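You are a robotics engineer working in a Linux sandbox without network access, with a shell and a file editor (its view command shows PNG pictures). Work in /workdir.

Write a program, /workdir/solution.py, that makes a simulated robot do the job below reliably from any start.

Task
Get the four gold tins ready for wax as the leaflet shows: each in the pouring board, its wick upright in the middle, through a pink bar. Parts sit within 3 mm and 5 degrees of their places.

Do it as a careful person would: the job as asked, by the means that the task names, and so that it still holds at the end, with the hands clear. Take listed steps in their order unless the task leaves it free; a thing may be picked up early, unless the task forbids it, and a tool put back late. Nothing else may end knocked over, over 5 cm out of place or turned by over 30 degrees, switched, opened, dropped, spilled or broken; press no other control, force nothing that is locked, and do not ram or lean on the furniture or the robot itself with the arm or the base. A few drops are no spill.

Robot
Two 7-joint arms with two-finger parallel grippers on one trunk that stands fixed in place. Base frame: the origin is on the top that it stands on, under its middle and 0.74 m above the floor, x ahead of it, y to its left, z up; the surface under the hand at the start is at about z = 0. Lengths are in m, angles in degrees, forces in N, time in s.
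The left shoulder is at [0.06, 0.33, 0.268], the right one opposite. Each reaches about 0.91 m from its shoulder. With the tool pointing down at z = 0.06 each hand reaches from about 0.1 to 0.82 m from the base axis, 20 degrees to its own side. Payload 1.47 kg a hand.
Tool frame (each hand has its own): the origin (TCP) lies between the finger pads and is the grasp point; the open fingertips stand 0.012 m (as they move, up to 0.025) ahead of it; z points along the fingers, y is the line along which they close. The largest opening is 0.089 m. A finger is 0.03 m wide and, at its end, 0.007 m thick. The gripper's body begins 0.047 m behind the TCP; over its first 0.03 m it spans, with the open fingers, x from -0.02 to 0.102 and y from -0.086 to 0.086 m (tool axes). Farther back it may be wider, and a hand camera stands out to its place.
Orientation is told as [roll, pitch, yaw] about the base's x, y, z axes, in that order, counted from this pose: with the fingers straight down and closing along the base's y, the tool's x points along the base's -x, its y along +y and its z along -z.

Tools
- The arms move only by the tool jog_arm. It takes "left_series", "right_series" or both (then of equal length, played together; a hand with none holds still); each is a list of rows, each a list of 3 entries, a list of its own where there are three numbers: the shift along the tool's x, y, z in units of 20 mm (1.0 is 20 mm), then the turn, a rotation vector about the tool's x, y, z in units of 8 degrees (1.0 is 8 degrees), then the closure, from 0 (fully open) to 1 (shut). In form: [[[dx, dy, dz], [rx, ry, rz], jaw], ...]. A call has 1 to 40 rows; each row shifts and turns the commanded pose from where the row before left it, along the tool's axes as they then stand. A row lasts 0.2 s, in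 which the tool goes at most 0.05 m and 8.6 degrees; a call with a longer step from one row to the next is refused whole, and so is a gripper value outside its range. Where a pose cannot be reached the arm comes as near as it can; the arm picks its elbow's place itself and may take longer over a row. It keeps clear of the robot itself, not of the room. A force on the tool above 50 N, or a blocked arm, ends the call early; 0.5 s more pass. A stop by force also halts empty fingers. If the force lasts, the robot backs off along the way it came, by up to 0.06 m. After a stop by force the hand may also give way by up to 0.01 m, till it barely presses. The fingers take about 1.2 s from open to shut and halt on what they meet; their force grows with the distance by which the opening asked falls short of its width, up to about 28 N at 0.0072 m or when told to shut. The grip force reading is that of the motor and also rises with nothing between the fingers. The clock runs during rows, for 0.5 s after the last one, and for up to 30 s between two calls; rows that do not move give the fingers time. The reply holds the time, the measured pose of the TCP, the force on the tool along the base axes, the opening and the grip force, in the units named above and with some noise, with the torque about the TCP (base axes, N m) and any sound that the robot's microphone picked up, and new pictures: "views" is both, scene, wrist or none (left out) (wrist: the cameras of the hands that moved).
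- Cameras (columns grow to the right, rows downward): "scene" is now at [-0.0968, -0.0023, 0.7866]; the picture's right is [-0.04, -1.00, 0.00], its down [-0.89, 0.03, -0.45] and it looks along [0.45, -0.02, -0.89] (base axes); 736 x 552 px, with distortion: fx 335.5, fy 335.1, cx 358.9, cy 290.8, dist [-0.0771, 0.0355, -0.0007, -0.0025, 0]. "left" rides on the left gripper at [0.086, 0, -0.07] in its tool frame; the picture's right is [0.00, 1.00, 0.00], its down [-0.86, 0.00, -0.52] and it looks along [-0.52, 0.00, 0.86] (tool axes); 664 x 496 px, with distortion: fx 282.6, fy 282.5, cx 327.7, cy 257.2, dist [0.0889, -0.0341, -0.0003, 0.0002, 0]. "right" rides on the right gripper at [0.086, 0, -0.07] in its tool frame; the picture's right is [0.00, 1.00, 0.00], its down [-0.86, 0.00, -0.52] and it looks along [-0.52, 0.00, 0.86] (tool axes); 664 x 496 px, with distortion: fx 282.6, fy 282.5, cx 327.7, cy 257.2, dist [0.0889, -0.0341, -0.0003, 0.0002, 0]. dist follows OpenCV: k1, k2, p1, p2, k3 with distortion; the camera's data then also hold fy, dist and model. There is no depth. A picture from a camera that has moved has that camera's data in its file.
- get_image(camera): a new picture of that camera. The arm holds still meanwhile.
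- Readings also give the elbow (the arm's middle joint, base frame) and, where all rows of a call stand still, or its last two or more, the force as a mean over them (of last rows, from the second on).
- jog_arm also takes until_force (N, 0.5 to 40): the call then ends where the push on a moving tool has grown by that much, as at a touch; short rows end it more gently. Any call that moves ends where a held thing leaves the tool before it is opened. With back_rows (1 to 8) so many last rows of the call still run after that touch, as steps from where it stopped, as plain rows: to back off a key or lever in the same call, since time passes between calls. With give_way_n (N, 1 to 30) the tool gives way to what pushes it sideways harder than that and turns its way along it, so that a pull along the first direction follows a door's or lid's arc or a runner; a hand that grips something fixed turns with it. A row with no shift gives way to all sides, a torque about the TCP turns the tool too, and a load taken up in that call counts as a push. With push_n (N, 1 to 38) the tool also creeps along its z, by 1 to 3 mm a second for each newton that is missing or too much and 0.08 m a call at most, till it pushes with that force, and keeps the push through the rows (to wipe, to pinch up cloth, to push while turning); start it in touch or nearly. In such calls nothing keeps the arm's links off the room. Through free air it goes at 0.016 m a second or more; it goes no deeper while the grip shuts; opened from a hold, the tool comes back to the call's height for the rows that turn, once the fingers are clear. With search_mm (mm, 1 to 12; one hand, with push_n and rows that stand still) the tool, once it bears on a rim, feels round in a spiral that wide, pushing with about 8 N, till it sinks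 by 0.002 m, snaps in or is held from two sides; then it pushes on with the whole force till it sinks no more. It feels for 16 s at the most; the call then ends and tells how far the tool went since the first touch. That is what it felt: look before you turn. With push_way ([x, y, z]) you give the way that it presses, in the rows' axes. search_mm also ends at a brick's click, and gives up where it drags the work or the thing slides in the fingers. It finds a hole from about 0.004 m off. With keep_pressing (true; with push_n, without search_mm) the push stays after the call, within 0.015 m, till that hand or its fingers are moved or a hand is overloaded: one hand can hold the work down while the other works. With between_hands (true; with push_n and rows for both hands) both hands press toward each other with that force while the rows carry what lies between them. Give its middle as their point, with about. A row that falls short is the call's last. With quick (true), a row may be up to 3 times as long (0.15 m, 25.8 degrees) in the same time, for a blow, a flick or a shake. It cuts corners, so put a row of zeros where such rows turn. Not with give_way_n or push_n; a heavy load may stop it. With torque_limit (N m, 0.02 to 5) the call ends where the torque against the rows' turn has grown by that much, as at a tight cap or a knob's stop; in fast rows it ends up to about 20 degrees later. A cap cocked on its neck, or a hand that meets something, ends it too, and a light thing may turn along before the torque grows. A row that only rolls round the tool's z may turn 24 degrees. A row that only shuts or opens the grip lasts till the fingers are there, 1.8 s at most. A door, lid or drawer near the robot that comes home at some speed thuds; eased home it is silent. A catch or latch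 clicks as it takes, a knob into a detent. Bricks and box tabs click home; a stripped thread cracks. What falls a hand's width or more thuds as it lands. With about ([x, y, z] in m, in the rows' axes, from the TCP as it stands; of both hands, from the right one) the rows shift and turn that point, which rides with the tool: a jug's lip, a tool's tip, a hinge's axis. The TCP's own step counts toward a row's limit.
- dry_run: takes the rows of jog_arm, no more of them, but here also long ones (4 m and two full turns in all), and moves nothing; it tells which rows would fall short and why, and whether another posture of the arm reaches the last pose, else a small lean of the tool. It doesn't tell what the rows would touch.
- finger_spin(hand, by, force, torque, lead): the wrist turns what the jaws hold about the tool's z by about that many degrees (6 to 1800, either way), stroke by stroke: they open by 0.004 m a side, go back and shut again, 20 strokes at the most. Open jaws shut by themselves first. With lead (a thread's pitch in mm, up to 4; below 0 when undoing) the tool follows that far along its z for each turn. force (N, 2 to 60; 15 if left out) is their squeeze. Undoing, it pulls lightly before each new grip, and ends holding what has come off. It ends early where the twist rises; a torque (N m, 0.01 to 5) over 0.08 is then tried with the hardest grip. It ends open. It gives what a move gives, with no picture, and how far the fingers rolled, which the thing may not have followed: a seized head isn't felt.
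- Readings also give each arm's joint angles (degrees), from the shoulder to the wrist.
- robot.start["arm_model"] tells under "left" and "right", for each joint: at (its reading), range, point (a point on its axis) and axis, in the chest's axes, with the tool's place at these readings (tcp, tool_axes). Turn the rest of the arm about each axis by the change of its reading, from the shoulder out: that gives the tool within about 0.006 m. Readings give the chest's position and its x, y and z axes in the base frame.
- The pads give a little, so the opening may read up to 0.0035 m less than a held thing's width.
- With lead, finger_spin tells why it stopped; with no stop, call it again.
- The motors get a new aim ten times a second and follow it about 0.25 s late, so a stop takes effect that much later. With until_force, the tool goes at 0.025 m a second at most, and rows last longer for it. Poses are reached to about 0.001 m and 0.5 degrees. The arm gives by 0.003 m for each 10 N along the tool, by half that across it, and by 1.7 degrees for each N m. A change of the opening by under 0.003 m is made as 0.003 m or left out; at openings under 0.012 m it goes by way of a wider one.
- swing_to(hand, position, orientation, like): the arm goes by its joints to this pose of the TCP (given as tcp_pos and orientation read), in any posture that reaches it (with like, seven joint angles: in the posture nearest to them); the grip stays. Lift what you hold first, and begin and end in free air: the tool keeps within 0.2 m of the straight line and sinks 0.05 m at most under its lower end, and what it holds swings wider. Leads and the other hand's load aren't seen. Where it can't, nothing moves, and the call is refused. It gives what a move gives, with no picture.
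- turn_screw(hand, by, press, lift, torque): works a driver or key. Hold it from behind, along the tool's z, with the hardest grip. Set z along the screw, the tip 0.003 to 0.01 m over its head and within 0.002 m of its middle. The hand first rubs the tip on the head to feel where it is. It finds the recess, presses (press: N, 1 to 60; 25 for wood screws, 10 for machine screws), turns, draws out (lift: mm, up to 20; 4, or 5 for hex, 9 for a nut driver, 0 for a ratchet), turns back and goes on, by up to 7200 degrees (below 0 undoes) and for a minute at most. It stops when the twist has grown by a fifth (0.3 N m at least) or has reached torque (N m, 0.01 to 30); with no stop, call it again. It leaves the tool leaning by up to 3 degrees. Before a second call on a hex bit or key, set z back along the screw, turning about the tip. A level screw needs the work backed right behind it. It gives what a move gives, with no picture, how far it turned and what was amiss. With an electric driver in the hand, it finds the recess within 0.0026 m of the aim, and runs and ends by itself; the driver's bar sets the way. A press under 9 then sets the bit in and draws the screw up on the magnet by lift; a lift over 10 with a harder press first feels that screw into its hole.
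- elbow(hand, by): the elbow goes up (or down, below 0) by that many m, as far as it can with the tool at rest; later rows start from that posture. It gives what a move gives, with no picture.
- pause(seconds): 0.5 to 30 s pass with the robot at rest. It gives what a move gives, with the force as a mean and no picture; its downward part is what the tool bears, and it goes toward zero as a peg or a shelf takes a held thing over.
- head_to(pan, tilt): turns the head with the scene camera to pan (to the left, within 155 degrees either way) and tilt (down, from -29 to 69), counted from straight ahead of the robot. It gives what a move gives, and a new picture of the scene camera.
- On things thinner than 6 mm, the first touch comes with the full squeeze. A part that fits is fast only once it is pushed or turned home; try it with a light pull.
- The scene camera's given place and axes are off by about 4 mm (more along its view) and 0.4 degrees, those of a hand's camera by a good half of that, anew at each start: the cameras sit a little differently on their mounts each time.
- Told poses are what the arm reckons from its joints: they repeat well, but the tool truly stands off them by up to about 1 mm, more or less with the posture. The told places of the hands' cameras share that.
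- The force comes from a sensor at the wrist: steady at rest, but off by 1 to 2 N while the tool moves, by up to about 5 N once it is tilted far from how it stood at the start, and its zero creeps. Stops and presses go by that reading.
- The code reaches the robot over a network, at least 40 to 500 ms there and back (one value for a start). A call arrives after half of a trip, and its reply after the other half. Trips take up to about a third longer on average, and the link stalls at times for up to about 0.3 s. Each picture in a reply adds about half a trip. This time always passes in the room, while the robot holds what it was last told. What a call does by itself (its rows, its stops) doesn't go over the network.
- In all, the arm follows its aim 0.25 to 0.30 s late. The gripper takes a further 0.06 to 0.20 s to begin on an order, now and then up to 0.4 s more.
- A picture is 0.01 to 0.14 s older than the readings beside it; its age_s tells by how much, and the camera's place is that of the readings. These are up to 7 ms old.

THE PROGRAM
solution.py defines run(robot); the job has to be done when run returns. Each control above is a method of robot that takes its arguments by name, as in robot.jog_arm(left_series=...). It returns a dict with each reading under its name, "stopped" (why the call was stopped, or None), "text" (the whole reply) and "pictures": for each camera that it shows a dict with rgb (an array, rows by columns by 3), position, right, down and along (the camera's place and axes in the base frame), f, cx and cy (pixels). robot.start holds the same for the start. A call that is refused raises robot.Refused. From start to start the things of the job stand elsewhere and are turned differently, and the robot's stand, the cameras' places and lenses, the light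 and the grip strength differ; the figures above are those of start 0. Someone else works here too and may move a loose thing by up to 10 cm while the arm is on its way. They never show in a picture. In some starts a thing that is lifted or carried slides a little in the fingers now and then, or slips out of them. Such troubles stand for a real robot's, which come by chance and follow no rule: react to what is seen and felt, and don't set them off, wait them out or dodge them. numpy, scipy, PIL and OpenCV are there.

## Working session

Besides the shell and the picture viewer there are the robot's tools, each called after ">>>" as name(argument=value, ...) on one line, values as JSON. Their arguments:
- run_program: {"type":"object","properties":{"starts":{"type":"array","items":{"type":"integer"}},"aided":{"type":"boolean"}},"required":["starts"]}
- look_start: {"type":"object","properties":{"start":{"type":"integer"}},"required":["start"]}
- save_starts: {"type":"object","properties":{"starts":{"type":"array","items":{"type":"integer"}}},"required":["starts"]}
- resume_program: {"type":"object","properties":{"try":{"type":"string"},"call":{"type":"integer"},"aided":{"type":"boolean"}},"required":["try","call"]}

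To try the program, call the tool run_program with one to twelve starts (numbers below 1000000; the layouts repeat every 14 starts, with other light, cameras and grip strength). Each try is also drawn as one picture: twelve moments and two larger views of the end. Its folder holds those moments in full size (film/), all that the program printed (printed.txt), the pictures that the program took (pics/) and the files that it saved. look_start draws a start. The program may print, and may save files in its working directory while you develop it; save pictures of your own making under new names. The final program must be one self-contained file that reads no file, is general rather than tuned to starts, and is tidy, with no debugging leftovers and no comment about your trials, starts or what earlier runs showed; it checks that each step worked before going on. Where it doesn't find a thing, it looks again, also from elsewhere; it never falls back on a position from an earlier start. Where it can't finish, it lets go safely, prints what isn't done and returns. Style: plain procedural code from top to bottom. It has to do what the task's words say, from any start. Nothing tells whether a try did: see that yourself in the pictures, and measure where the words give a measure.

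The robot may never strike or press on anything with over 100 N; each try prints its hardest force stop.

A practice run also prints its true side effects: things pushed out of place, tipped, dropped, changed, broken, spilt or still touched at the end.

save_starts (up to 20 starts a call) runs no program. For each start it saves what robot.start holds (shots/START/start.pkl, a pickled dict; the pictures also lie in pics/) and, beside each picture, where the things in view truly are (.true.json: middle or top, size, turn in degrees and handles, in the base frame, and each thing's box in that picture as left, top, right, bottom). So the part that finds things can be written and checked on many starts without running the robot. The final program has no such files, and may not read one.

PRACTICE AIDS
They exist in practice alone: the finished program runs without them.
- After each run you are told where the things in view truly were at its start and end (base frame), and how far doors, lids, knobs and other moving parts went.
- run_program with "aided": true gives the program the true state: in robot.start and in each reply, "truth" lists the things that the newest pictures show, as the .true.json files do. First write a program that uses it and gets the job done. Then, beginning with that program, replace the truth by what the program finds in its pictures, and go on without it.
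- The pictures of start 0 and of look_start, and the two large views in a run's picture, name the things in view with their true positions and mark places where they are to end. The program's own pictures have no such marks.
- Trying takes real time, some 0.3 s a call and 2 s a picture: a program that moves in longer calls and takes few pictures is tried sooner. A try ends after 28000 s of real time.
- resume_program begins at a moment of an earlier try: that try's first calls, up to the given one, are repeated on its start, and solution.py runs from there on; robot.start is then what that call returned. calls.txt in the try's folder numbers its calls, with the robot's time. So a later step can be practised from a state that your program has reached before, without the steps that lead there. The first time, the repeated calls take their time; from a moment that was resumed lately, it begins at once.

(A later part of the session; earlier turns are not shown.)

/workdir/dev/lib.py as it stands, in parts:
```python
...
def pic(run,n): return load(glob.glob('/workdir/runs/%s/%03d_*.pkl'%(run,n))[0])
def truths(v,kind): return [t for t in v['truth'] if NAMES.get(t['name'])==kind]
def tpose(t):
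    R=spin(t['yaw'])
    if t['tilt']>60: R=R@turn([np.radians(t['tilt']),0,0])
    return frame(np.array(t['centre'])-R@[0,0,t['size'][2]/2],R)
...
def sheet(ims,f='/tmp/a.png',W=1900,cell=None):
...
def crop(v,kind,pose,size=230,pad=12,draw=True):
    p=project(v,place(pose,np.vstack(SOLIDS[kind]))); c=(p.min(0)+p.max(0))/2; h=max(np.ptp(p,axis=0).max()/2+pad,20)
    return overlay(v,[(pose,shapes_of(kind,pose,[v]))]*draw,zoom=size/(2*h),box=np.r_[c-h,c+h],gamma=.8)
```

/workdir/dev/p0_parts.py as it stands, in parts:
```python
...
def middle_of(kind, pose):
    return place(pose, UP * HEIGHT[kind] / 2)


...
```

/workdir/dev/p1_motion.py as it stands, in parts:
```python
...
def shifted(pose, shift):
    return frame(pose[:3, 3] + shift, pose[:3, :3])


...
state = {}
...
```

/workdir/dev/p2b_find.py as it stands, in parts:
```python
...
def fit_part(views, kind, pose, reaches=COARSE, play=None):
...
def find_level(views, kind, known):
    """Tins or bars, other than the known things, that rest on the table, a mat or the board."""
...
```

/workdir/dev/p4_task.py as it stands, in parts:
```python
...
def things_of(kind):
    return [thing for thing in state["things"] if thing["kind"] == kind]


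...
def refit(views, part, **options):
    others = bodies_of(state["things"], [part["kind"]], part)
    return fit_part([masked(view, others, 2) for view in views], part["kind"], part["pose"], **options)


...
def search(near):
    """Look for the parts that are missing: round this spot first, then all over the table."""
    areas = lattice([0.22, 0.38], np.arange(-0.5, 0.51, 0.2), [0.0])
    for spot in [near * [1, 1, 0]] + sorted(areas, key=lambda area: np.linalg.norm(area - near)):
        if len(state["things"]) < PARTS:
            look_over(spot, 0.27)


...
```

>>> run_program(starts=[40,35,36,28,29,30,31], aided=true)

```text
start 40: the program ran to its end; ended at 613 s after 368 calls; force stops 0; side effects: none; picture: runs/014_start40/film.png
truly, at the start (base frame, m): pouring board middle [0.339, -0.09, 0.011], turned -88.0 degrees; gold tin middle [0.282, 0.396, 0.027], turned -86.0 degrees; waxed wick middle [0.246, -0.253, 0.043], turned -90.0 degrees; wick bar middle [0.166, -0.307, 0.008], turned 141.0 degrees; gold tin middle [0.374, 0.402, 0.027], turned -86.0 degrees; waxed wick middle [0.302, -0.253, 0.043], turned -90.0 degrees; wick bar middle [0.302, -0.35, 0.014], turned -90.0 degrees; gold tin middle [0.288, 0.308, 0.027], turned -86.0 degrees; waxed wick middle [0.358, -0.253, 0.043], turned -90.0 degrees; wick bar middle [0.35, -0.328, 0.014], turned -84.0 degrees; gold tin middle [0.402, 0.263, 0.026], turned -77.0 degrees; waxed wick middle [0.414, -0.253, 0.043], turned -90.0 degrees; wick bar middle [0.472, -0.414, 0.009], turned -147.0 degrees; wick leaflet middle [0.603, -0.025, 0.133], turned -91.0 degrees; wick board middle [0.33, -0.315, 0.003], turned -90.0 degrees; kraft card bundle middle [0.65, -0.41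, 0.017], turned -88.0 degrees
truly, at the end (base frame, m): pouring board middle [0.339, -0.09, 0.011], turned -88.0 degrees; gold tin middle [0.384, -0.041, 0.033], turned -160.0 degrees; waxed wick middle [0.294, -0.139, 0.053], turned -73.0 degrees; wick bar middle [0.388, -0.134, 0.056], turned 93.0 degrees; gold tin middle [0.29, -0.044, 0.033], turned -162.0 degrees; waxed wick middle [0.29, -0.044, 0.053], turned -63.0 degrees; wick bar middle [0.29, -0.044, 0.056], turned -88.0 degrees; gold tin middle [0.293, -0.139, 0.033], turned -145.0 degrees; waxed wick middle [0.384, -0.042, 0.053], turned -52.0 degrees; wick bar middle [0.384, -0.041, 0.056], turned -89.0 degrees; gold tin middle [0.389, -0.135, 0.033], turned -124.0 degrees; waxed wick middle [0.388, -0.135, 0.053], turned -74.0 degrees; wick bar middle [0.295, -0.139, 0.056], turned 92.0 degrees
 226 SEARCH 11 -> 12 pics 11 40 tin None at [373.0, 402.0, 25.7] tilt 1.6 err [-1.0, -0.0, -1.3] truetilt 0
 502 MOVE right bar [166.9, -306.8, 10.1] tilt 1 -> 2 cost 27 w 14 lean 20/19
 529 MOVE right bar [472.6, -416.3, 6.4] tilt 91 -> None cost 54 w 72 lean 10/11
 571 SEARCH 11 -> 12 pics 91 93 bar None at [319.6, -350.9, 15.4] tilt 89.2 err [0.6, -0.9, 0.4] truetilt 90 dyaw 0.1
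 571 MOVE right bar [319.6, -350.9, 15.4] tilt 89 -> 3 cost 21 w 72 lean 38/51
 613 END pics 99 min elbow 0.4379 cpu 46

start 35: the program ran to its end; ended at 476 s after 268 calls; force stops 0; side effects: none; picture: runs/014_start35/film.png
truly, at the start (base frame, m): pouring board middle [0.284, -0.101, 0.011], turned -71.0 degrees; gold tin middle [0.181, 0.37, 0.026], turned 33.0 degrees; waxed wick middle [0.196, -0.303, 0.043], turned -90.0 degrees; wick bar middle [0.18, -0.371, 0.011], turned -10.0 degrees; gold tin middle [0.364, 0.369, 0.027], turned 7.0 degrees; waxed wick middle [0.252, -0.303, 0.043], turned -90.0 degrees; wick bar middle [0.252, -0.4, 0.014], turned -90.0 degrees; gold tin middle [0.254, 0.242, 0.027], turned -77.0 degrees; waxed wick middle [0.308, -0.303, 0.043], turned -90.0 degrees; wick bar middle [0.308, -0.4, 0.014], turned -90.0 degrees; gold tin middle [0.355, 0.28, 0.027], turned 94.0 degrees; waxed wick middle [0.364, -0.303, 0.043], turned -90.0 degrees; wick bar middle [0.414, -0.419, 0.011], turned 33.0 degrees; wick leaflet middle [0.561, -0.07, 0.133], turned -90.0 degrees; kraft card bundle middle [0.6, -0.46, 0.017], turned -88.0 degrees; wick board middle [0.28, -0.365, 0.003], turned -90.0 degrees
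truly, at the end (base frame, m): pouring board middle [0.284, -0.101, 0.011], turned -71.0 degrees; gold tin middle [0.223, -0.071, 0.033], turned -49.0 degrees; waxed wick middle [0.256, -0.162, 0.053], turned -62.0 degrees; wick bar middle [0.313, -0.042, 0.056], turned 110.0 degrees; gold tin middle [0.313, -0.041, 0.033], turned -51.0 degrees; waxed wick middle [0.346, -0.128, 0.053], turned -56.0 degrees; wick bar middle [0.224, -0.071, 0.056], turned -71.0 degrees; gold tin middle [0.346, -0.129, 0.033], turned -102.0 degrees; waxed wick middle [0.312, -0.041, 0.053], turned -44.0 degrees; wick bar middle [0.345, -0.128, 0.056], turned -70.0 degrees; gold tin middle [0.256, -0.162, 0.033], turned 38.0 degrees; waxed wick middle [0.223, -0.071, 0.053], turned -28.0 degrees; wick bar middle [0.256, -0.161, 0.056], turned 110.0 degrees; wick board middle [0.28, -0.365, 0.003], turned -90.0 degrees
 162 take tin False 0.078 pic 22
 178 SEARCH 11 -> 12 pics 24 26 tin None at [165.2, 452.7, 20.7] tilt 2.0 err [-0.8, 0.7, -0.3] truetilt 0
 346 MOVE right bar [180.3, -369.8, 10.9] tilt 5 -> 0 cost 20 w 17 lean 30/35
 476 END pics 67 min elbow 0.4539 cpu 27

start 36: the program ran to its end; ended at 373 s after 244 calls; force stops 0; side effects: none; picture: runs/014_start36/film.png
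truly, at the start (base frame, m): pouring board middle [0.341, -0.097, 0.011], turned -83.0 degrees; gold tin middle [0.261, 0.402, 0.027], turned -59.0 degrees; waxed wick middle [0.246, -0.253, 0.043], turned -90.0 degrees; wick bar middle [0.169, -0.295, 0.008], turned -71.0 degrees; gold tin middle [0.376, 0.369, 0.027], turned -90.0 degrees; waxed wick middle [0.302, -0.253, 0.043], turned -90.0 degrees; wick bar middle [0.302, -0.35, 0.014], turned -90.0 degrees; gold tin middle [0.269, 0.254, 0.027], turned 113.0 degrees; waxed wick middle [0.358, -0.253, 0.043], turned -90.0 degrees; wick bar middle [0.365, -0.304, 0.014], turned -164.0 degrees; gold tin middle [0.383, 0.266, 0.027], turned -133.0 degrees; waxed wick middle [0.414, -0.253, 0.043], turned -90.0 degrees; wick bar middle [0.449, -0.327, 0.011], turned -54.0 degrees; wick leaflet middle [0.6, -0.063, 0.133], turned -90.0 degrees; wick board middle [0.33, -0.315, 0.003], turned -90.0 degrees; kraft card bundle middle [0.65, -0.41, 0.017], turned -88.0 degrees
truly, at the end (base frame, m): pouring board middle [0.341, -0.097, 0.011], turned -83.0 degrees; gold tin middle [0.289, -0.056, 0.033], turned -125.0 degrees; waxed wick middle [0.301, -0.151, 0.053], turned -68.0 degrees; wick bar middle [0.301, -0.151, 0.056], turned -83.0 degrees; gold tin middle [0.383, -0.044, 0.033], turned -144.0 degrees; waxed wick middle [0.29, -0.056, 0.053], turned -54.0 degrees; wick bar middle [0.395, -0.139, 0.056], turned -84.0 degrees; gold tin middle [0.395, -0.139, 0.033], turned 74.0 degrees; waxed wick middle [0.384, -0.044, 0.053], turned -61.0 degrees; wick bar middle [0.384, -0.044, 0.056], turned -83.0 degrees; gold tin middle [0.3, -0.151, 0.033], turned 177.0 degrees; waxed wick middle [0.396, -0.139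, 0.053], turned -63.0 degrees; wick bar middle [0.289, -0.056, 0.056], turned 97.0 degrees
 168   stop left fell short [-0.7, 1.0, -4.2] [0.3, -0.2, -0.3]
 373 END pics 60 min elbow 0.2721 cpu 25

start 28: the program ran to its end; ended at 395 s after 243 calls; force stops 0; side effects: none; picture: runs/014_start28/film.png
truly, at the start (base frame, m): pouring board middle [0.284, -0.129, 0.011], turned -96.0 degrees; gold tin middle [0.239, 0.311, 0.027], turned 89.0 degrees; waxed wick middle [0.196, -0.303, 0.043], turned -90.0 degrees; gold tin middle [0.353, 0.343, 0.027], turned -50.0 degrees; waxed wick middle [0.252, -0.303, 0.043], turned -90.0 degrees; gold tin middle [0.234, 0.231, 0.027], turned -90.0 degrees; waxed wick middle [0.308, -0.303, 0.043], turned -90.0 degrees; wick bar middle [0.308, -0.4, 0.014], turned -90.0 degrees; gold tin middle [0.381, 0.221, 0.026], turned -100.0 degrees; waxed wick middle [0.364, -0.303, 0.043], turned -90.0 degrees; wick bar middle [0.405, -0.368, 0.011], turned -154.0 degrees; wick leaflet middle [0.526, -0.082, 0.133], turned -93.0 degrees; kraft card bundle middle [0.6, -0.46, 0.017], turned -88.0 degrees; wick board middle [0.28, -0.365, 0.003], turned -90.0 degrees; tin board middle [0.28, 0.275, 0.003], turned -90.0 degrees
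truly, at the end (base frame, m): pouring board middle [0.284, -0.129, 0.011], turned -96.0 degrees; gold tin middle [0.337, -0.086, 0.033], turned 50.0 degrees; waxed wick middle [0.233, -0.171, 0.053], turned -73.0 degrees; wick bar middle [0.233, -0.171, 0.056], turned 85.0 degrees; gold tin middle [0.242, -0.077, 0.033], turned -131.0 degrees; waxed wick middle [0.242, -0.077, 0.053], turned -35.0 degrees; wick bar middle [0.327, -0.182, 0.056], turned -96.0 degrees; gold tin middle [0.232, -0.171, 0.033], turned -125.0 degrees; waxed wick middle [0.336, -0.087, 0.053], turned -53.0 degrees; wick bar middle [0.243, -0.077, 0.056], turned -96.0 degrees; gold tin middle [0.327, -0.182, 0.033], turned -135.0 degrees; waxed wick middle [0.326, -0.182, 0.053], turned -74.0 degrees; wick bar middle [0.337, -0.086, 0.056], turned -96.0 degrees; wick board middle [0.28, -0.365, 0.003], turned -90.0 degrees
 395 END pics 60 min elbow 0.453 cpu 26

start 29: the program ran to its end; ended at 486 s after 301 calls; force stops 0; side effects: none; picture: runs/014_start29/film.png
truly, at the start (base frame, m): pouring board middle [0.291, -0.086, 0.011], turned -91.0 degrees; gold tin middle [0.178, 0.417, 0.026], turned 171.0 degrees; waxed wick middle [0.203, -0.253, 0.043], turned -93.0 degrees; wick bar middle [0.19, -0.322, 0.014], turned -105.0 degrees; gold tin middle [0.363, 0.372, 0.027], turned -151.0 degrees; waxed wick middle [0.259, -0.256, 0.043], turned -93.0 degrees; wick bar middle [0.254, -0.353, 0.014], turned -93.0 degrees; gold tin middle [0.239, 0.282, 0.027], turned -88.0 degrees; waxed wick middle [0.315, -0.259, 0.043], turned -93.0 degrees; wick bar middle [0.313, -0.342, 0.014], turned 119.0 degrees; gold tin middle [0.334, 0.248, 0.027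], turned -30.0 degrees; waxed wick middle [0.371, -0.262, 0.043], turned -93.0 degrees; wick bar middle [0.394, -0.401, 0.011], turned -11.0 degrees; wick leaflet middle [0.554, -0.06, 0.133], turned -86.0 degrees; wick board middle [0.283, -0.319, 0.003], turned -93.0 degrees; kraft card bundle middle [0.6, -0.41, 0.017], turned -88.0 degrees
truly, at the end (base frame, m): pouring board middle [0.291, -0.086, 0.011], turned -91.0 degrees; gold tin middle [0.243, -0.037, 0.033], turned 12.0 degrees; waxed wick middle [0.34, -0.135, 0.053], turned -78.0 degrees; wick bar middle [0.246, -0.133, 0.056], turned -91.0 degrees; gold tin middle [0.34, -0.038, 0.033], turned 135.0 degrees; waxed wick middle [0.34, -0.038, 0.053], turned -10.0 degrees; wick bar middle [0.244, -0.038, 0.056], turned -91.0 degrees; gold tin middle [0.244, -0.134, 0.033], turned -133.0 degrees; waxed wick middle [0.243, -0.038, 0.053], turned -49.0 degrees; wick bar middle [0.341, -0.037, 0.056], turned 90.0 degrees; gold tin middle [0.339, -0.135, 0.033], turned -75.0 degrees; waxed wick middle [0.245, -0.133, 0.053], turned -65.0 degrees; wick bar middle [0.34, -0.134, 0.056], turned 91.0 degrees
 200   stop right stopped in row 7 (right hand): the held thing left the tool [-56.0, -147.9, -3.0] [0.4, -0.2, 0.7]
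 200 bring wick False [-56.0, -147.9, 55.0] 0.0
 221 SEARCH 11 -> 12 pics 31 33 wick None at [274.7, -211.3, 36.4] tilt 0.6 err [-0.3, 0.7, -0.6] truetilt 0
 346 MOVE right bar [188.2, -320.1, 16.5] tilt 179 -> None cost 71 w 72 lean 30/45
 394 SEARCH 11 -> 12 pics 60 62 bar None at [300.6, -528.9, 8.2] tilt 89.2 err [-0.4, 1.1, -0.8] truetilt 90 dyaw 0.0
 449 MOVE right bar [300.6, -528.9, 8.2] tilt 89 -> 3 cost 21 w 72 lean 60/29
 486 END pics 75 min elbow 0.277 cpu 35

start 30: the program ran to its end; ended at 438 s after 287 calls; force stops 0; side effects: none; picture: runs/014_start30/film.png
truly, at the start (base frame, m): pouring board middle [0.343, -0.14, 0.011], turned -88.0 degrees; gold tin middle [0.264, 0.371, 0.026], turned 28.0 degrees; waxed wick middle [0.246, -0.303, 0.043], turned -90.0 degrees; wick bar middle [0.241, -0.365, 0.014], turned 148.0 degrees; gold tin middle [0.432, 0.375, 0.025], turned -92.0 degrees; waxed wick middle [0.302, -0.303, 0.043], turned -90.0 degrees; wick bar middle [0.302, -0.4, 0.014], turned -90.0 degrees; gold tin middle [0.272, 0.244, 0.027], turned -11.0 degrees; waxed wick middle [0.358, -0.303, 0.043], turned -90.0 degrees; wick bar middle [0.358, -0.4, 0.014], turned -90.0 degrees; gold tin middle [0.43, 0.196, 0.026], turned 167.0 degrees; waxed wick middle [0.439, -0.312, 0.043], turned -10.0 degrees; wick bar middle [0.431, -0.429, 0.011], turned -34.0 degrees; wick board middle [0.33, -0.365, 0.003], turned -90.0 degrees; wick leaflet middle [0.609, -0.104, 0.133], turned -89.0 degrees; kraft card bundle middle [0.65, -0.46, 0.017], turned -88.0 degrees
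truly, at the end (base frame, m): pouring board middle [0.343, -0.14, 0.011], turned -88.0 degrees; gold tin middle [0.39, -0.091, 0.033], turned -60.0 degrees; waxed wick middle [0.393, -0.186, 0.053], turned -73.0 degrees; wick bar middle [0.389, -0.091, 0.056], turned -88.0 degrees; gold tin middle [0.293, -0.093, 0.033], turned -161.0 degrees; waxed wick middle [0.293, -0.093, 0.053], turned -65.0 degrees; wick bar middle [0.395, -0.186, 0.056], turned -88.0 degrees; gold tin middle [0.297, -0.19, 0.033], turned -75.0 degrees; waxed wick middle [0.389, -0.091, 0.053], turned -66.0 degrees; wick bar middle [0.294, -0.093, 0.056], turned -88.0 degrees; gold tin middle [0.393, -0.186, 0.033], turned 124.0 degrees; waxed wick middle [0.298, -0.19, 0.053], turned -17.0 degrees; wick bar middle [0.299, -0.189, 0.056], turned -88.0 degrees
  82 SEARCH 11 -> 12 pics 11 13 wick None at [438.6, -311.8, 42.7] tilt 0.4 err [-0.4, 0.2, -0.3] truetilt 0
 294   stop right stopped in row 8 (right hand): the held thing left the tool [72.2, -61.3, -33.0] [0.2, -0.3, 0.0]
 294 bring wick False [72.2, -61.3, 25.0] 0.0
 309 SEARCH 11 -> 12 pics 47 49 wick None at [403.7, -281.8, 42.3] tilt 0.4 err [-0.3, 0.2, -0.7] truetilt 0
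 438 END pics 71 min elbow 0.465 cpu 34

start 31: the program ran to its end; ended at 440 s after 298 calls; force stops 0; side effects: none; picture: runs/014_start31/film.png
truly, at the start (base frame, m): pouring board middle [0.324, -0.087, 0.011], turned -78.0 degrees; gold tin middle [0.247, 0.403, 0.027], turned -137.0 degrees; waxed wick middle [0.253, -0.253, 0.043], turned -92.0 degrees; wick bar middle [0.196, -0.385, 0.008], turned 87.0 degrees; gold tin middle [0.38, 0.346, 0.027], turned -148.0 degrees; waxed wick middle [0.309, -0.256, 0.043], turned -92.0 degrees; wick bar middle [0.312, -0.33, 0.014], turned -85.0 degrees; gold tin middle [0.271, 0.309, 0.027], turned 121.0 degrees; waxed wick middle [0.365, -0.258, 0.043], turned -92.0 degrees; wick bar middle [0.361, -0.355, 0.014], turned -92.0 degrees; gold tin middle [0.361, 0.241, 0.027], turned -177.0 degrees; waxed wick middle [0.421, -0.261, 0.043], turned -92.0 degrees; wick bar middle [0.449, -0.35, 0.011], turned -7.0 degrees; wick leaflet middle [0.614, -0.04, 0.133], turned -90.0 degrees; wick board middle [0.335, -0.319, 0.003], turned -92.0 degrees
truly, at the end (base frame, m): pouring board middle [0.324, -0.087, 0.011], turned -78.0 degrees; gold tin middle [0.267, -0.049, 0.033], turned 150.0 degrees; waxed wick middle [0.381, -0.125, 0.053], turned -75.0 degrees; wick bar middle [0.288, -0.144, 0.056], turned 102.0 degrees; gold tin middle [0.362, -0.03, 0.033], turned 165.0 degrees; waxed wick middle [0.363, -0.03, 0.053], turned -52.0 degrees; wick bar middle [0.363, -0.03, 0.056], turned -79.0 degrees; gold tin middle [0.287, -0.144, 0.033], turned 59.0 degrees; waxed wick middle [0.267, -0.05, 0.053], turned -57.0 degrees; wick bar middle [0.266, -0.05, 0.056], turned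 -78.0 degrees; gold tin middle [0.381, -0.125, 0.033], turned 136.0 degrees; waxed wick middle [0.287, -0.145, 0.053], turned -88.0 degrees; wick bar middle [0.381, -0.125, 0.056], turned 103.0 degrees
 322   stop right stopped in row 8 (right hand): the held thing left the tool [50.8, -167.2, -79.2] [-0.1, -0.2, 0.7]
 322 bring bar False [50.8, -167.2, -21.2] 0.064
 338 SEARCH 11 -> 12 pics 55 57 bar None at [443.3, -363.6, 15.2] tilt 179.3 err [0.3, 0.4, 1.2] truetilt 180 dyaw -0.5
 338 MOVE right bar [443.3, -363.6, 15.2] tilt 179 -> None cost 68 w 72 lean 45/29
 379 SEARCH 11 -> 12 pics 62 64 bar None at [339.0, -353.0, 16.3] tilt 89.9 err [-0.0, -0.0, 1.3] truetilt 90 dyaw 0.1
 379 MOVE right bar [339.0, -353.0, 16.3] tilt 90 -> 2 cost 19 w 72 lean 60/30
 440 END pics 74 min elbow 0.451 cpu 34
```

```bash
cd /workdir/runs/014_start29; ls | grep -v pkl; grep -nE "bar" log.txt | cut -c1-200 | head -50
```

```text
calls.txt
film
film.png
log.txt
pics
printed.txt
solution.py
8:  28   found bar [0.82] score 0.00 seen 1.00 at [393.8, -401.0, 10.8] tilt 3.6 err [-0.2, 0.0, -0.2] truetilt 5 dyaw 0.2
9:  28   found bar [0.75] score 0.00 seen 1.00 at [313.4, -340.7, 14.5] tilt 1.6 err [0.4, 1.3, 0.5] truetilt 0 dyaw 0.2
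10:  28   found bar [0.74] score 0.00 seen 1.00 at [254.1, -351.6, 14.4] tilt 0.6 err [0.1, 1.4, 0.4] truetilt 0 dyaw 0.1
11:  28   found bar [0.8] score 0.00 seen 1.00 at [188.2, -320.1, 16.5] tilt 179.0 err [-1.8, 1.9, 2.5] truetilt 0 dyaw -0.9
247: 321 plan right bar [313.2, -340.8, 6.7] -> 0 cost 2.9 put 1.2 w 0.072/0.089 tilt 0/2 twist 212/132 cpu 0.4
248: 321 MOVE right bar [313.4, -340.7, 14.5] tilt 2 -> 0 cost 3 w 72 lean 0/2
250: 325   refit bar True [0.96] seen 1.00 strain 0.2 at [313.0, -342.0, 14.1] tilt 1.4 err [-0.0, 0.0, 0.1] truetilt 0 dyaw -0.1
251: 325 plan right bar [312.8, -342.0, 6.4] -> 0 cost 2.8 put 1.1 w 0.072/0.089 tilt 0/1 twist 212/132 cpu 0.4
253: 330   refit bar True [0.94] seen 1.00 strain 0.3 at [312.8, -342.2, 13.7] tilt 0.8 err [-0.2, -0.2, -0.3] truetilt 0 dyaw 0.1
254: 331 take bar True 0.0721 pic 52
259: 342 bring bar True [0.6, 1.0, -0.1] 0.0721
262: 346   refit bar True [0.92] seen 1.00 strain 0.3 at [340.7, -37.1, 55.0] tilt 0.9 err [-0.3, -0.1, -1.0] truetilt 0 dyaw -0.4
264: 346   in_place bar 0 True [0.6, 0.0, -1.2] tilt 0.8 twist -0.1
265: 346 inspect bar 0 True known at [340.7, -37.1, 55.0] tilt 0.9 err [-0.3, -0.1, -1.0] truetilt 0 dyaw -0.4 pic 54
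266: 346 plan right bar [188.1, -320.2, 24.2] -> 1 None cpu 0.3
267: 346 plan right bar [188.1, -320.2, 24.2] -> 2 None cpu 0.2
268: 346 plan right bar [188.1, -320.2, 24.2] -> 3 None cpu 0.3
269: 346 plan right bar [188.1, -320.2, 24.2] -> None cost 71.0 put 64.5 w 0.072/0.089 tilt 30/45 twist 171/67 cpu 1.4
270: 346 MOVE right bar [188.2, -320.1, 16.5] tilt 179 -> None cost 71 w 72 lean 30/45
272: 353   refit bar True [0.67] seen 1.00 strain 1.2 at [189.0, -321.9, 18.8] tilt 179.3 err [-1.0, 0.1, 4.8] truetilt 0 dyaw -1.6
273: 353 plan right bar [189.0, -322.0, 26.6] -> None cost 71.0 put 65.3 w 0.072/0.089 tilt 30/45 twist 171/67 cpu 1.4
275: 359   refit bar True [0.66] seen 1.00 strain 0.2 at [188.8, -321.9, 19.1] tilt 179.6 err [-1.2, 0.1, 5.1] truetilt 0 dyaw -1.1
276: 361 take bar True 0.0721 pic 56
280: 370 bring bar True [0.7, 0.7, -2.1] 0.0721
283: 377   refit bar True [0.88] seen 1.00 strain 0.4 at [342.6, -36.1, 54.7] tilt 1.0 err [1.6, 0.9, -1.3] truetilt 0 dyaw -0.6
285: 377   in_place bar 0 False [2.3, -1.6, -1.9] tilt 0.9 twist 0.0
288: 379   refit bar True [0.94] seen 1.00 strain 0.4 at [341.7, -36.3, 54.3] tilt 1.1 err [0.7, 0.7, -1.7] truetilt 0 dyaw -0.6
290: 379   in_place bar 0 True [2.0, -0.9, -2.1] tilt 1.0 twist -0.1
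291: 379 inspect bar 0 True known at [341.7, -36.3, 54.3] tilt 1.1 err [0.7, 0.7, -1.7] truetilt 0 dyaw -0.6 pic 59
301: 394   found bar [0.85] score 0.00 seen 1.00 at [300.6, -528.9, 8.2] tilt 89.2 err [-0.4, 1.1, -0.8] truetilt 90 dyaw 0.0
302: 394   in_place bar 1 False [-497.3, -57.8, -42.1] tilt 89.0 twist 64.5
303: 394   in_place bar 2 False [-400.5, 38.1, -42.1] tilt 89.0 twist 64.5
304: 394   in_place bar 3 False [-401.2, -56.2, -42.1] tilt 89.0 twist 64.5
306: 394 SEARCH 11 -> 12 pics 60 62 bar None at [300.6, -528.9, 8.2] tilt 89.2 err [-0.4, 1.1, -0.8] truetilt 90 dyaw 0.0
307: 394 plan right bar [254.2, -351.7, 6.6] -> 1 cost 5.6 put 1.9 w 0.072/0.089 tilt 10/10 twist 182/128 cpu 0.4
308: 394 MOVE right bar [254.1, -351.6, 14.4] tilt 1 -> 1 cost 6 w 72 lean 10/10
310: 400   refit bar True [0.95] seen 1.00 strain 0.3 at [252.9, -352.6, 13.7] tilt 0.5 err [-1.1, 0.4, -0.3] truetilt 0 dyaw 0.2
311: 400 plan right bar [252.9, -352.7, 5.9] -> 1 cost 5.0 put 1.9 w 0.072/0.089 tilt 10/10 twist 183/128 cpu 0.3
313: 404   refit bar True [0.92] seen 1.00 strain 0.2 at [253.1, -352.8, 13.8] tilt 0.2 err [-0.9, 0.2, -0.2] truetilt 0 dyaw 0.1
314: 406 take bar True 0.0721 pic 64
319: 417 bring bar True [-0.4, -0.9, -0.2] 0.0721
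322: 421   refit bar True [0.93] seen 1.00 strain 0.4 at [242.7, -37.9, 54.8] tilt 0.3 err [-1.3, 0.1, -1.2] truetilt 0 dyaw -0.1
324: 421   in_place bar 1 True [-0.6, 0.1, -1.0] tilt 0.3 twist -0.4
325: 421 inspect bar 1 True known at [242.7, -37.9, 54.8] tilt 0.3 err [-1.3, 0.1, -1.2] truetilt 0 dyaw -0.1 pic 66
326: 421 plan right bar [393.3, -401.1, 3.1] -> 2 cost 3.1 put 1.0 w 0.072/0.089 tilt 3/2 twist 91/145 cpu 0.4
327: 421 MOVE right bar [393.8, -401.0, 10.8] tilt 4 -> 2 cost 3 w 72 lean 3/2
329: 426   refit bar True [0.94] seen 1.00 strain 0.2 at [393.8, -401.1, 10.5] tilt 3.9 err [-0.2, -0.1, -0.5] truetilt 5 dyaw -0.8
330: 426 plan right bar [393.3, -401.2, 2.8] -> 2 cost 2.4 put 1.0 w 0.072/0.089 tilt 4/1 twist 90/145 cpu 0.4
332: 431   refit bar True [0.92] seen 1.00 strain 0.5 at [393.5, -401.2, 10.9] tilt 4.9 err [-0.5, -0.2, -0.1] truetilt 5 dyaw -0.2
333: 433 take bar True 0.0724 pic 68
```

```bash
cd /workdir/runs/014_start40; head -60 log.txt | cut -c1-200; grep -B3 -A3 "fell short" ../014_start36/log.txt | cut -c1-200
```

```text
   9   pic 1 scene survey
  17   pic 2 right survey
  17 calibrate right True
  17   board True at [338.6, -89.8, 10.7] tilt 0.1 err [-0.4, 0.2, -0.3] truetilt 0 dyaw -0.2
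  20   pic 3 right <genexpr>
  24   pic 4 right <genexpr>
  29   pic 5 right <genexpr>
  29   found bar [0.82] score 0.00 seen 1.00 at [166.9, -306.8, 10.1] tilt 1.2 err [0.9, 0.2, 2.1] truetilt 0 dyaw -0.4
  29   found bar [0.77] score 0.00 seen 1.00 at [302.6, -350.1, 15.1] tilt 0.6 err [0.6, -0.1, 1.1] truetilt 0 dyaw -0.2
  29   found bar [0.79] score 0.00 seen 0.64 at [472.6, -416.3, 6.4] tilt 91.0 err [0.6, -2.3, -2.6] truetilt 90 dyaw -1.9
  29   found bar [0.79] score 0.00 seen 1.00 at [350.4, -328.2, 15.3] tilt 1.7 err [0.4, -0.2, 1.3] truetilt 0 dyaw 0.8
  29   found wick [0.6  0.75] score 0.98 seen 1.00 at [414.3, -253.9, 43.0] tilt 0.5 err [0.3, -0.9, 0.0] truetilt 0
  29   found wick [0.71 0.76] score 0.98 seen 1.00 at [358.3, -253.9, 42.7] tilt 0.6 err [0.3, -0.9, -0.3] truetilt 0
  29   found wick [0.63 0.73] score 0.90 seen 1.00 at [302.3, -252.8, 42.9] tilt 0.2 err [0.3, 0.2, -0.1] truetilt 0
  29   found wick [0.56 0.7 ] score 0.76 seen 1.00 at [246.3, -252.6, 43.2] tilt 0.7 err [0.3, 0.4, 0.2] truetilt 0
  29 look_over [310.0, -330.0, 0.0] 8 ['board', 'wick mat']
  36 park right [-67.0, -12.3, 3.8, 118.1, 1.0, 74.2, 56.4]
  42   pic 6 left survey
  42 calibrate left True
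  42   board True at [337.6, -90.8, 10.3] tilt 0.1 err [-1.4, -0.8, -0.7] truetilt 0 dyaw -0.1
  46   pic 7 left <genexpr>
  50   pic 8 left <genexpr>
  55   pic 9 left <genexpr>
  55   found tin [0.89] score 0.00 seen 1.00 at [402.4, 261.9, 23.9] tilt 11.2 err [0.4, -1.1, -2.1] truetilt 12
  55   found tin [0.73] score 0.00 seen 1.00 at [280.8, 395.0, 25.2] tilt 2.8 err [-1.2, -1.0, -1.8] truetilt 0
  55   found tin [0.84] score 0.00 seen 1.00 at [287.6, 306.5, 25.0] tilt 1.6 err [-0.4, -1.5, -2.0] truetilt 0
  55   in_place tin 0 False [306.5, -28.4, -7.3] tilt 11.4 twist 89.9
  55   in_place tin 1 False [306.5, -124.4, -7.3] tilt 11.4 twist 89.9
  55   in_place tin 2 False [402.5, -28.4, -7.3] tilt 11.4 twist 89.9
  55   in_place tin 3 False [402.5, -124.4, -7.3] tilt 11.4 twist 89.9
  55   in_place tin 0 False [438.4, 89.1, -6.2] tilt 2.7 twist 89.8
  55   in_place tin 1 False [438.4, -6.9, -6.2] tilt 2.7 twist 89.8
  55   in_place tin 2 False [534.4, 89.1, -6.2] tilt 2.7 twist 89.8
  55   in_place tin 3 False [534.4, -6.9, -6.2] tilt 2.7 twist 89.8
  55   in_place tin 0 False [350.2, 84.8, -6.6] tilt 1.5 twist -89.8
  55   in_place tin 1 False [350.2, -11.2, -6.6] tilt 1.5 twist -89.8
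  55   in_place tin 2 False [446.2, 84.8, -6.6] tilt 1.5 twist -89.8
  55   in_place tin 3 False [446.2, -11.2, -6.6] tilt 1.5 twist -89.8
  55 look_over [310.0, 330.0, 0.0] 11 ['board', 'wick mat', 'tin mat']
  65   pic 10 left review
  65   board True at [337.3, -89.1, 9.6] tilt 0.1 err [-1.7, 0.9, -1.4] truetilt 0 dyaw -0.2
  71 park left [-8.3, -19.0, -47.4, 117.6, -14.3, 76.1, -80.5]
  78   pic 11 right <genexpr>
  82   pic 12 right <genexpr>
  86   pic 13 right <genexpr>
  86   refit bar True [0.87] seen 1.00 strain 0.2 at [167.5, -307.1, 9.8] tilt 1.8 err [1.5, -0.1, 1.8] truetilt 0 dyaw 0.1
  86   refit bar True [0.83] seen 1.00 strain 0.2 at [302.6, -350.1, 15.6] tilt 2.0 err [0.6, -0.1, 1.6] truetilt 0 dyaw -0.2
  86   refit bar True [0.89] seen 1.00 strain 0.2 at [350.3, -328.3, 15.9] tilt 0.6 err [0.3, -0.3, 1.9] truetilt 0 dyaw 0.6
  86   refit wick True [0.49 0.85] seen 0.99 strain 0.5 at [414.1, -253.6, 43.8] tilt 0.1 err [0.1, -0.6, 0.8] truetilt 0
  86   refit wick True [0.59 0.85] seen 1.00 strain 0.4 at [358.2, -253.5, 43.4] tilt 0.2 err [0.2, -0.5, 0.4] truetilt 0
  86   refit wick True [0.72 0.81] seen 1.00 strain 0.4 at [302.4, -253.7, 43.3] tilt 0.4 err [0.4, -0.7, 0.3] truetilt 0
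  86   refit wick True [0.68 0.77] seen 1.00 strain 0.2 at [246.6, -253.1, 43.5] tilt 0.3 err [0.6, -0.1, 0.5] truetilt 0
  86 look_over [310.0, -330.0, 0.0] 11 ['board', 'wick mat', 'tin mat']
  94   pic 14 right <genexpr>
  98   pic 15 right <genexpr>
 102   pic 16 right <genexpr>
 102   refit bar True [0.89] seen 1.00 strain 0.2 at [303.0, -349.6, 15.3] tilt 0.6 err [1.0, 0.4, 1.3] truetilt 0 dyaw -0.1
 102   refit bar True [0.85] seen 0.90 strain 0.7 at [472.2, -414.3, 9.0] tilt 90.4 err [0.2, -0.3, 0.0] truetilt 90 dyaw -0.9
 102   refit bar True [0.82] seen 1.00 strain 0.2 at [350.5, -327.9, 15.1] tilt 0.5 err [0.5, 0.1, 1.1] truetilt 0 dyaw 0.5
 102   refit wick True [0.68 0.83] seen 1.00 strain 0.3 at [414.6, -253.9, 43.4] tilt 0.6 err [0.6, -0.9, 0.4] truetilt 0
 161   in_place tin 2 True [-0.8, 0.1, 1.2] tilt 0.2 twist 46.2
 161   refit tin True [0.95] seen 1.00 strain 0.2 at [300.0, -150.9, 33.9] tilt 0.6 err [-0.0, 0.1, 0.9] truetilt 0
 161   in_place tin 3 True [-1.0, -1.0, 1.2] tilt 0.6 twist 30.6
 168   stop left fell short [-0.7, 1.0, -4.2] [0.3, -0.2, -0.3]
 172 park left [-5.0, -20.2, -49.8, 117.4, -15.6, 76.5, -79.1]
 172 plan right wick [357.8, -253.1, 6.1] -> 0 cost 0.9 put 0.6 w 0.003/0.022 tilt 0/0 twist 61/55 cpu 0.7
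 172 MOVE right wick [357.9, -253.2, 42.6] tilt 0 -> 0 cost 1 w 3 lean 0/0
```

```bash
cd /workdir/dev; cat > /tmp/t1.py <<'E'
exec(open('/workdir/dev/lib.py').read())
vs=[pic('014_start40',n) for n in (7,8,9)]
pic('014_start40',10); state['things']=[t for t in state['things'] if t['kind']!='tin']
ims=[]
for t in {tuple(t['centre']):t for v in vs for t in truths(v,'tin')}.values():
    for d in (0,0.006):
        f=fit_part(vs,'tin',shifted(tpose(t),[d,0,0])); print(t['centre'],f['good'],f['matches'],f['seen'],f['strain'],(middle_of('tin',f['pose'])-t['centre'])*1000)
    ims+=[crop(v,'tin',f['pose'],size=300) for v in vs]
sheet(ims,W=1850)
print([ (p['pose'][:3,3],p['match']) for p in find_level(vs,'tin',state['things'])])
E
python /tmp/t1.py
```

```text
[0.282, 0.396, 0.027] True [0.73] 1.0 0.47409518517180704 [-1.12 -1.04 -1.76]
[0.282, 0.396, 0.027] True [0.72] 1.0 0.8933456455775663 [-1.15 -1.07 -1.76]
[0.374, 0.402, 0.027] True [0.63] 1.0 0.5116643779012716 [-0.25 -0.07 -2.05]
[0.374, 0.402, 0.027] True [0.63] 1.0 0.7755905410600481 [-0.2  -0.03 -2.03]
[0.288, 0.308, 0.027] True [0.84] 1.0 0.5056561655982577 [-0.39 -1.5  -2.02]
[0.288, 0.308, 0.027] True [0.83] 1.0 0.7828240455222247 [-0.26 -1.43 -2.02]
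[0.402, 0.263, 0.026] True [0.89] 1.0 1.8780119490009965 [ 0.45 -0.99 -1.96]
[0.402, 0.263, 0.026] True [0.89] 1.0 1.9108901242725294 [ 0.51 -0.92 -1.94]
[(array([0.4 , 0.27, 0.  ]), np.float64(0.8868480820502669)), (array([0.28, 0.39, 0.  ]), np.float64(0.7311228157211672)), (array([0.29, 0.31, 0.  ]), np.float64(0.8375211355283163))]
```

View /tmp/a.png

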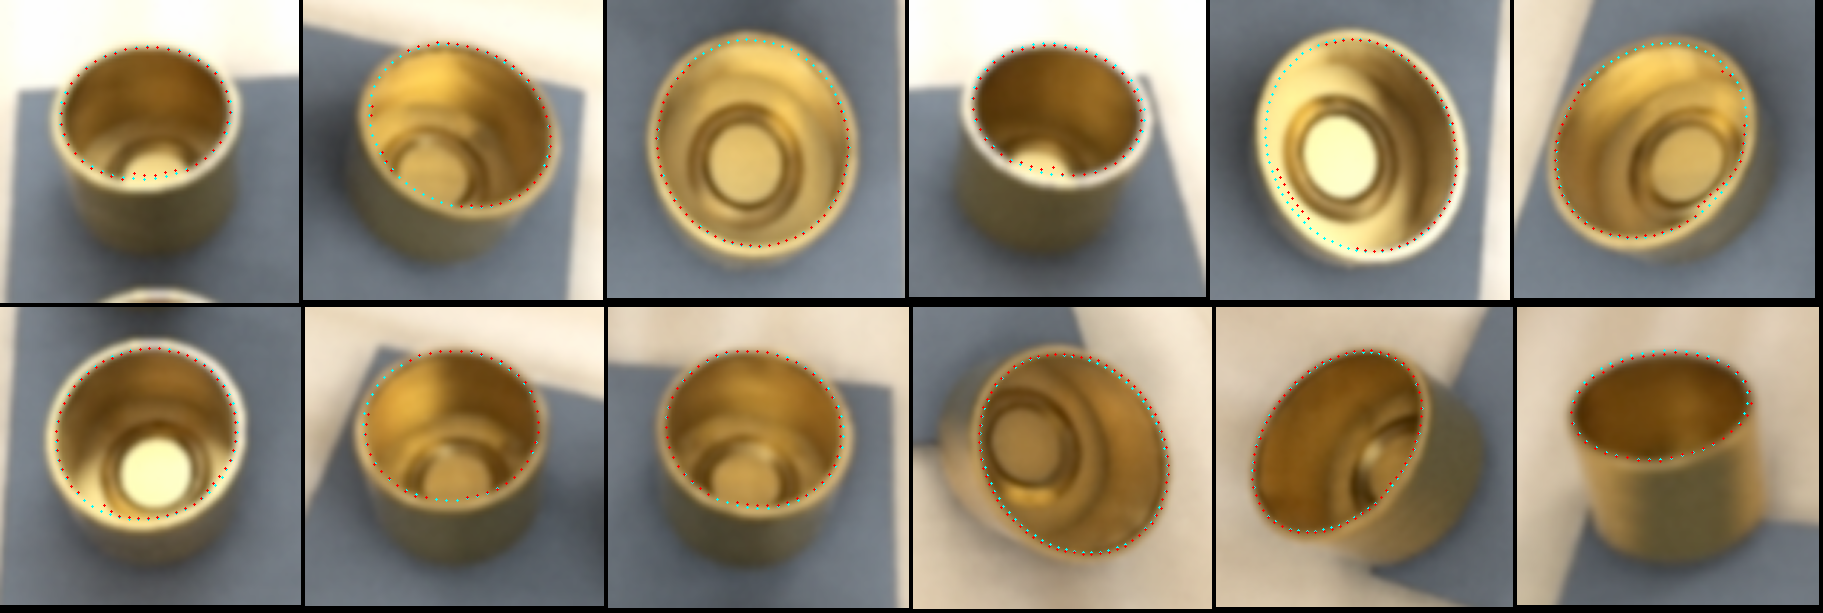

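```bash
cd /workdir/runs; python - <<'E'
import re,glob,numpy as np,collections
D=collections.defaultdict(list)
for f in sorted(glob.glob('0*/log.txt')):
    if f<'008': continue
    tag=''
    for l in open(f):
        m=re.search(r'pic (\d+) \w+ (\S+)',l)
        if m and l.split()[1]=='pic': tag=m.group(2); n=m.group(1)
        m=re.search(r'(refit|found) (\w+) (True|False)? ?\[([^\]]*)\].*seen (\S+).*err \[([^\]]*)\] truetilt (\d+)',l)
        if m:
            e=np.linalg.norm(eval(m.group(6))); s=np.mean(list(map(float,m.group(4).split())))
            if e<5: D[m.group(2),m.group(1),tag].append((s,f[:-8],n))
for k in sorted(D):
    v=sorted(D[k]); print(k,len(v),np.round(np.percentile([x[0] for x in v],[0,2,10,50]),2),[(round(x[0],2),)+x[1:] for x in v[:2]])
E
```

```text
('bar', 'found', '<genexpr>') 80 [0.62 0.75 0.82 0.88] [(np.float64(0.62), '009_start26', '83'), (np.float64(0.74), '014_start29', '5')]
('bar', 'found', 'look_over') 20 [0.86 0.87 0.88 0.9 ] [(np.float64(0.86), '008_start17', '4'), (np.float64(0.88), '008_start18', '4')]
('bar', 'refit', '<genexpr>') 29 [0.8  0.81 0.83 0.89] [(np.float64(0.8), '014_start30', '13'), (np.float64(0.82), '014_start40', '16')]
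('bar', 'refit', 'inspect') 43 [0.88 0.88 0.9  0.92] [(np.float64(0.88), '010_start26', '84'), (np.float64(0.88), '014_start28', '47')]
('bar', 'refit', 'look_over') 8 [0.84 0.85 0.88 0.9 ] [(np.float64(0.84), '008_start17', '5'), (np.float64(0.9), '008_start15', '5')]
('bar', 'refit', 'review') 75 [0.81 0.85 0.87 0.92] [(np.float64(0.81), '010_start26', '89'), (np.float64(0.84), '014_start40', '90')]
('bar', 'refit', 'take') 255 [0.39 0.48 0.86 0.92] [(np.float64(0.39), '010_start20', '97'), (np.float64(0.41), '010_start20', '102')]
('tin', 'found', '<genexpr>') 59 [0.64 0.72 0.75 0.86] [(np.float64(0.64), '009_start26', '9'), (np.float64(0.72), '010_start21', '9')]
('tin', 'found', 'look_over') 20 [0.69 0.72 0.76 0.86] [(np.float64(0.69), '008_start15', '8'), (np.float64(0.76), '008_start16', '7')]
('tin', 'refit', '<genexpr>') 3 [0.77 0.77 0.79 0.88] [(np.float64(0.77), '014_start40', '40'), (np.float64(0.88), '014_start40', '40')]
('tin', 'refit', 'inspect') 72 [0.94 0.94 0.97 0.98] [(np.float64(0.94), '008_start17', '12'), (np.float64(0.94), '014_start31', '13')]
('tin', 'refit', 'review') 112 [0.6  0.84 0.89 0.98] [(np.float64(0.6), '014_start29', '26'), (np.float64(0.82), '014_start35', '33')]
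('tin', 'refit', 'take') 155 [0.63 0.81 0.86 0.94] [(np.float64(0.63), '008_start15', '22'), (np.float64(0.68), '014_start29', '23')]
('wick', 'found', '<genexpr>') 71 [0.57 0.58 0.64 0.74] [(np.float64(0.57), '014_start30', '13'), (np.float64(0.58), '014_start29', '5')]
('wick', 'found', 'look_over') 20 [0.6  0.6  0.64 0.75] [(np.float64(0.6), '008_start16', '4'), (np.float64(0.62), '008_start17', '4')]
('wick', 'refit', '<genexpr>') 24 [0.58 0.61 0.66 0.77] [(np.float64(0.58), '014_start40', '16'), (np.float64(0.66), '014_start29', '33')]
('wick', 'refit', 'inspect') 58 [0.78 0.79 0.8  0.84] [(np.float64(0.78), '014_start30', '39'), (np.float64(0.78), '014_start29', '59')]
('wick', 'refit', 'look_over') 6 [0.55 0.55 0.56 0.64] [(np.float64(0.55), '008_start15', '5'), (np.float64(0.58), '008_start17', '5')]
('wick', 'refit', 'review') 135 [0.67 0.76 0.8  0.84] [(np.float64(0.67), '010_start26', '55'), (np.float64(0.67), '010_start20', '73')]
('wick', 'refit', 'take') 175 [0.34 0.64 0.71 0.82] [(np.float64(0.34), '010_start20', '93'), (np.float64(0.6), '009_start21', '57')]
```

```bash
cd /workdir/dev; cat > /tmp/t2.py <<'E'
exec(open('/workdir/dev/lib.py').read())
ims=[]
for run,n in (('014_start29',26),('008_start15',22),('014_start29',23)):
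    v=pic(run,n); best=None
    for t in things_of('tin'):
        f=refit([v],t)
        if f['seen']>.4 and (best is None or f['match']<best['match']): best=f
    print(run,n,best['match'],best['seen']); ims+=[crop(v,'tin',best['pose'],size=496),v['pic']['rgb']]
sheet(ims,W=1200)
E
python /tmp/t2.py; grep -A8 "pic 26 " ../runs/014_start29/log.txt | cut -c1-170
```

```text
014_start29 26 0.42307336570671406 1.0
008_start15 22 0.6228829097427612 1.0
014_start29 23 0.6894102204166296 1.0
 177   pic 26 left review
 177   board True at [291.0, -86.9, 10.9] tilt 0.2 err [0.0, -0.9, -0.1] truetilt 0 dyaw 0.3
 177   refit tin True [0.99] seen 1.00 strain 0.2 at [340.1, -39.0, 32.4] tilt 0.6 err [0.1, -0.0, -0.6] truetilt 0
 177   in_place tin 0 True [0.3, -0.4, -0.3] tilt 0.4 twist 14.3
 177   refit tin True [0.97] seen 1.00 strain 0.2 at [243.2, -38.4, 33.3] tilt 0.5 err [0.2, -0.4, 0.3] truetilt 0
 177   in_place tin 1 True [-0.2, 0.2, 0.4] tilt 0.5 twist -75.3
 177   refit tin True [0.97] seen 1.00 strain 0.1 at [337.7, -136.1, 33.5] tilt 0.6 err [-0.3, -0.1, 0.5] truetilt 0
 177   in_place tin 2 True [-0.4, 0.8, 0.6] tilt 0.7 twist 45.9
 177   refit tin False [0.6] seen 1.00 strain 1.0 at [242.7, -135.3, 30.5] tilt 0.2 err [-1.3, -1.3, -2.5] truetilt 0
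```

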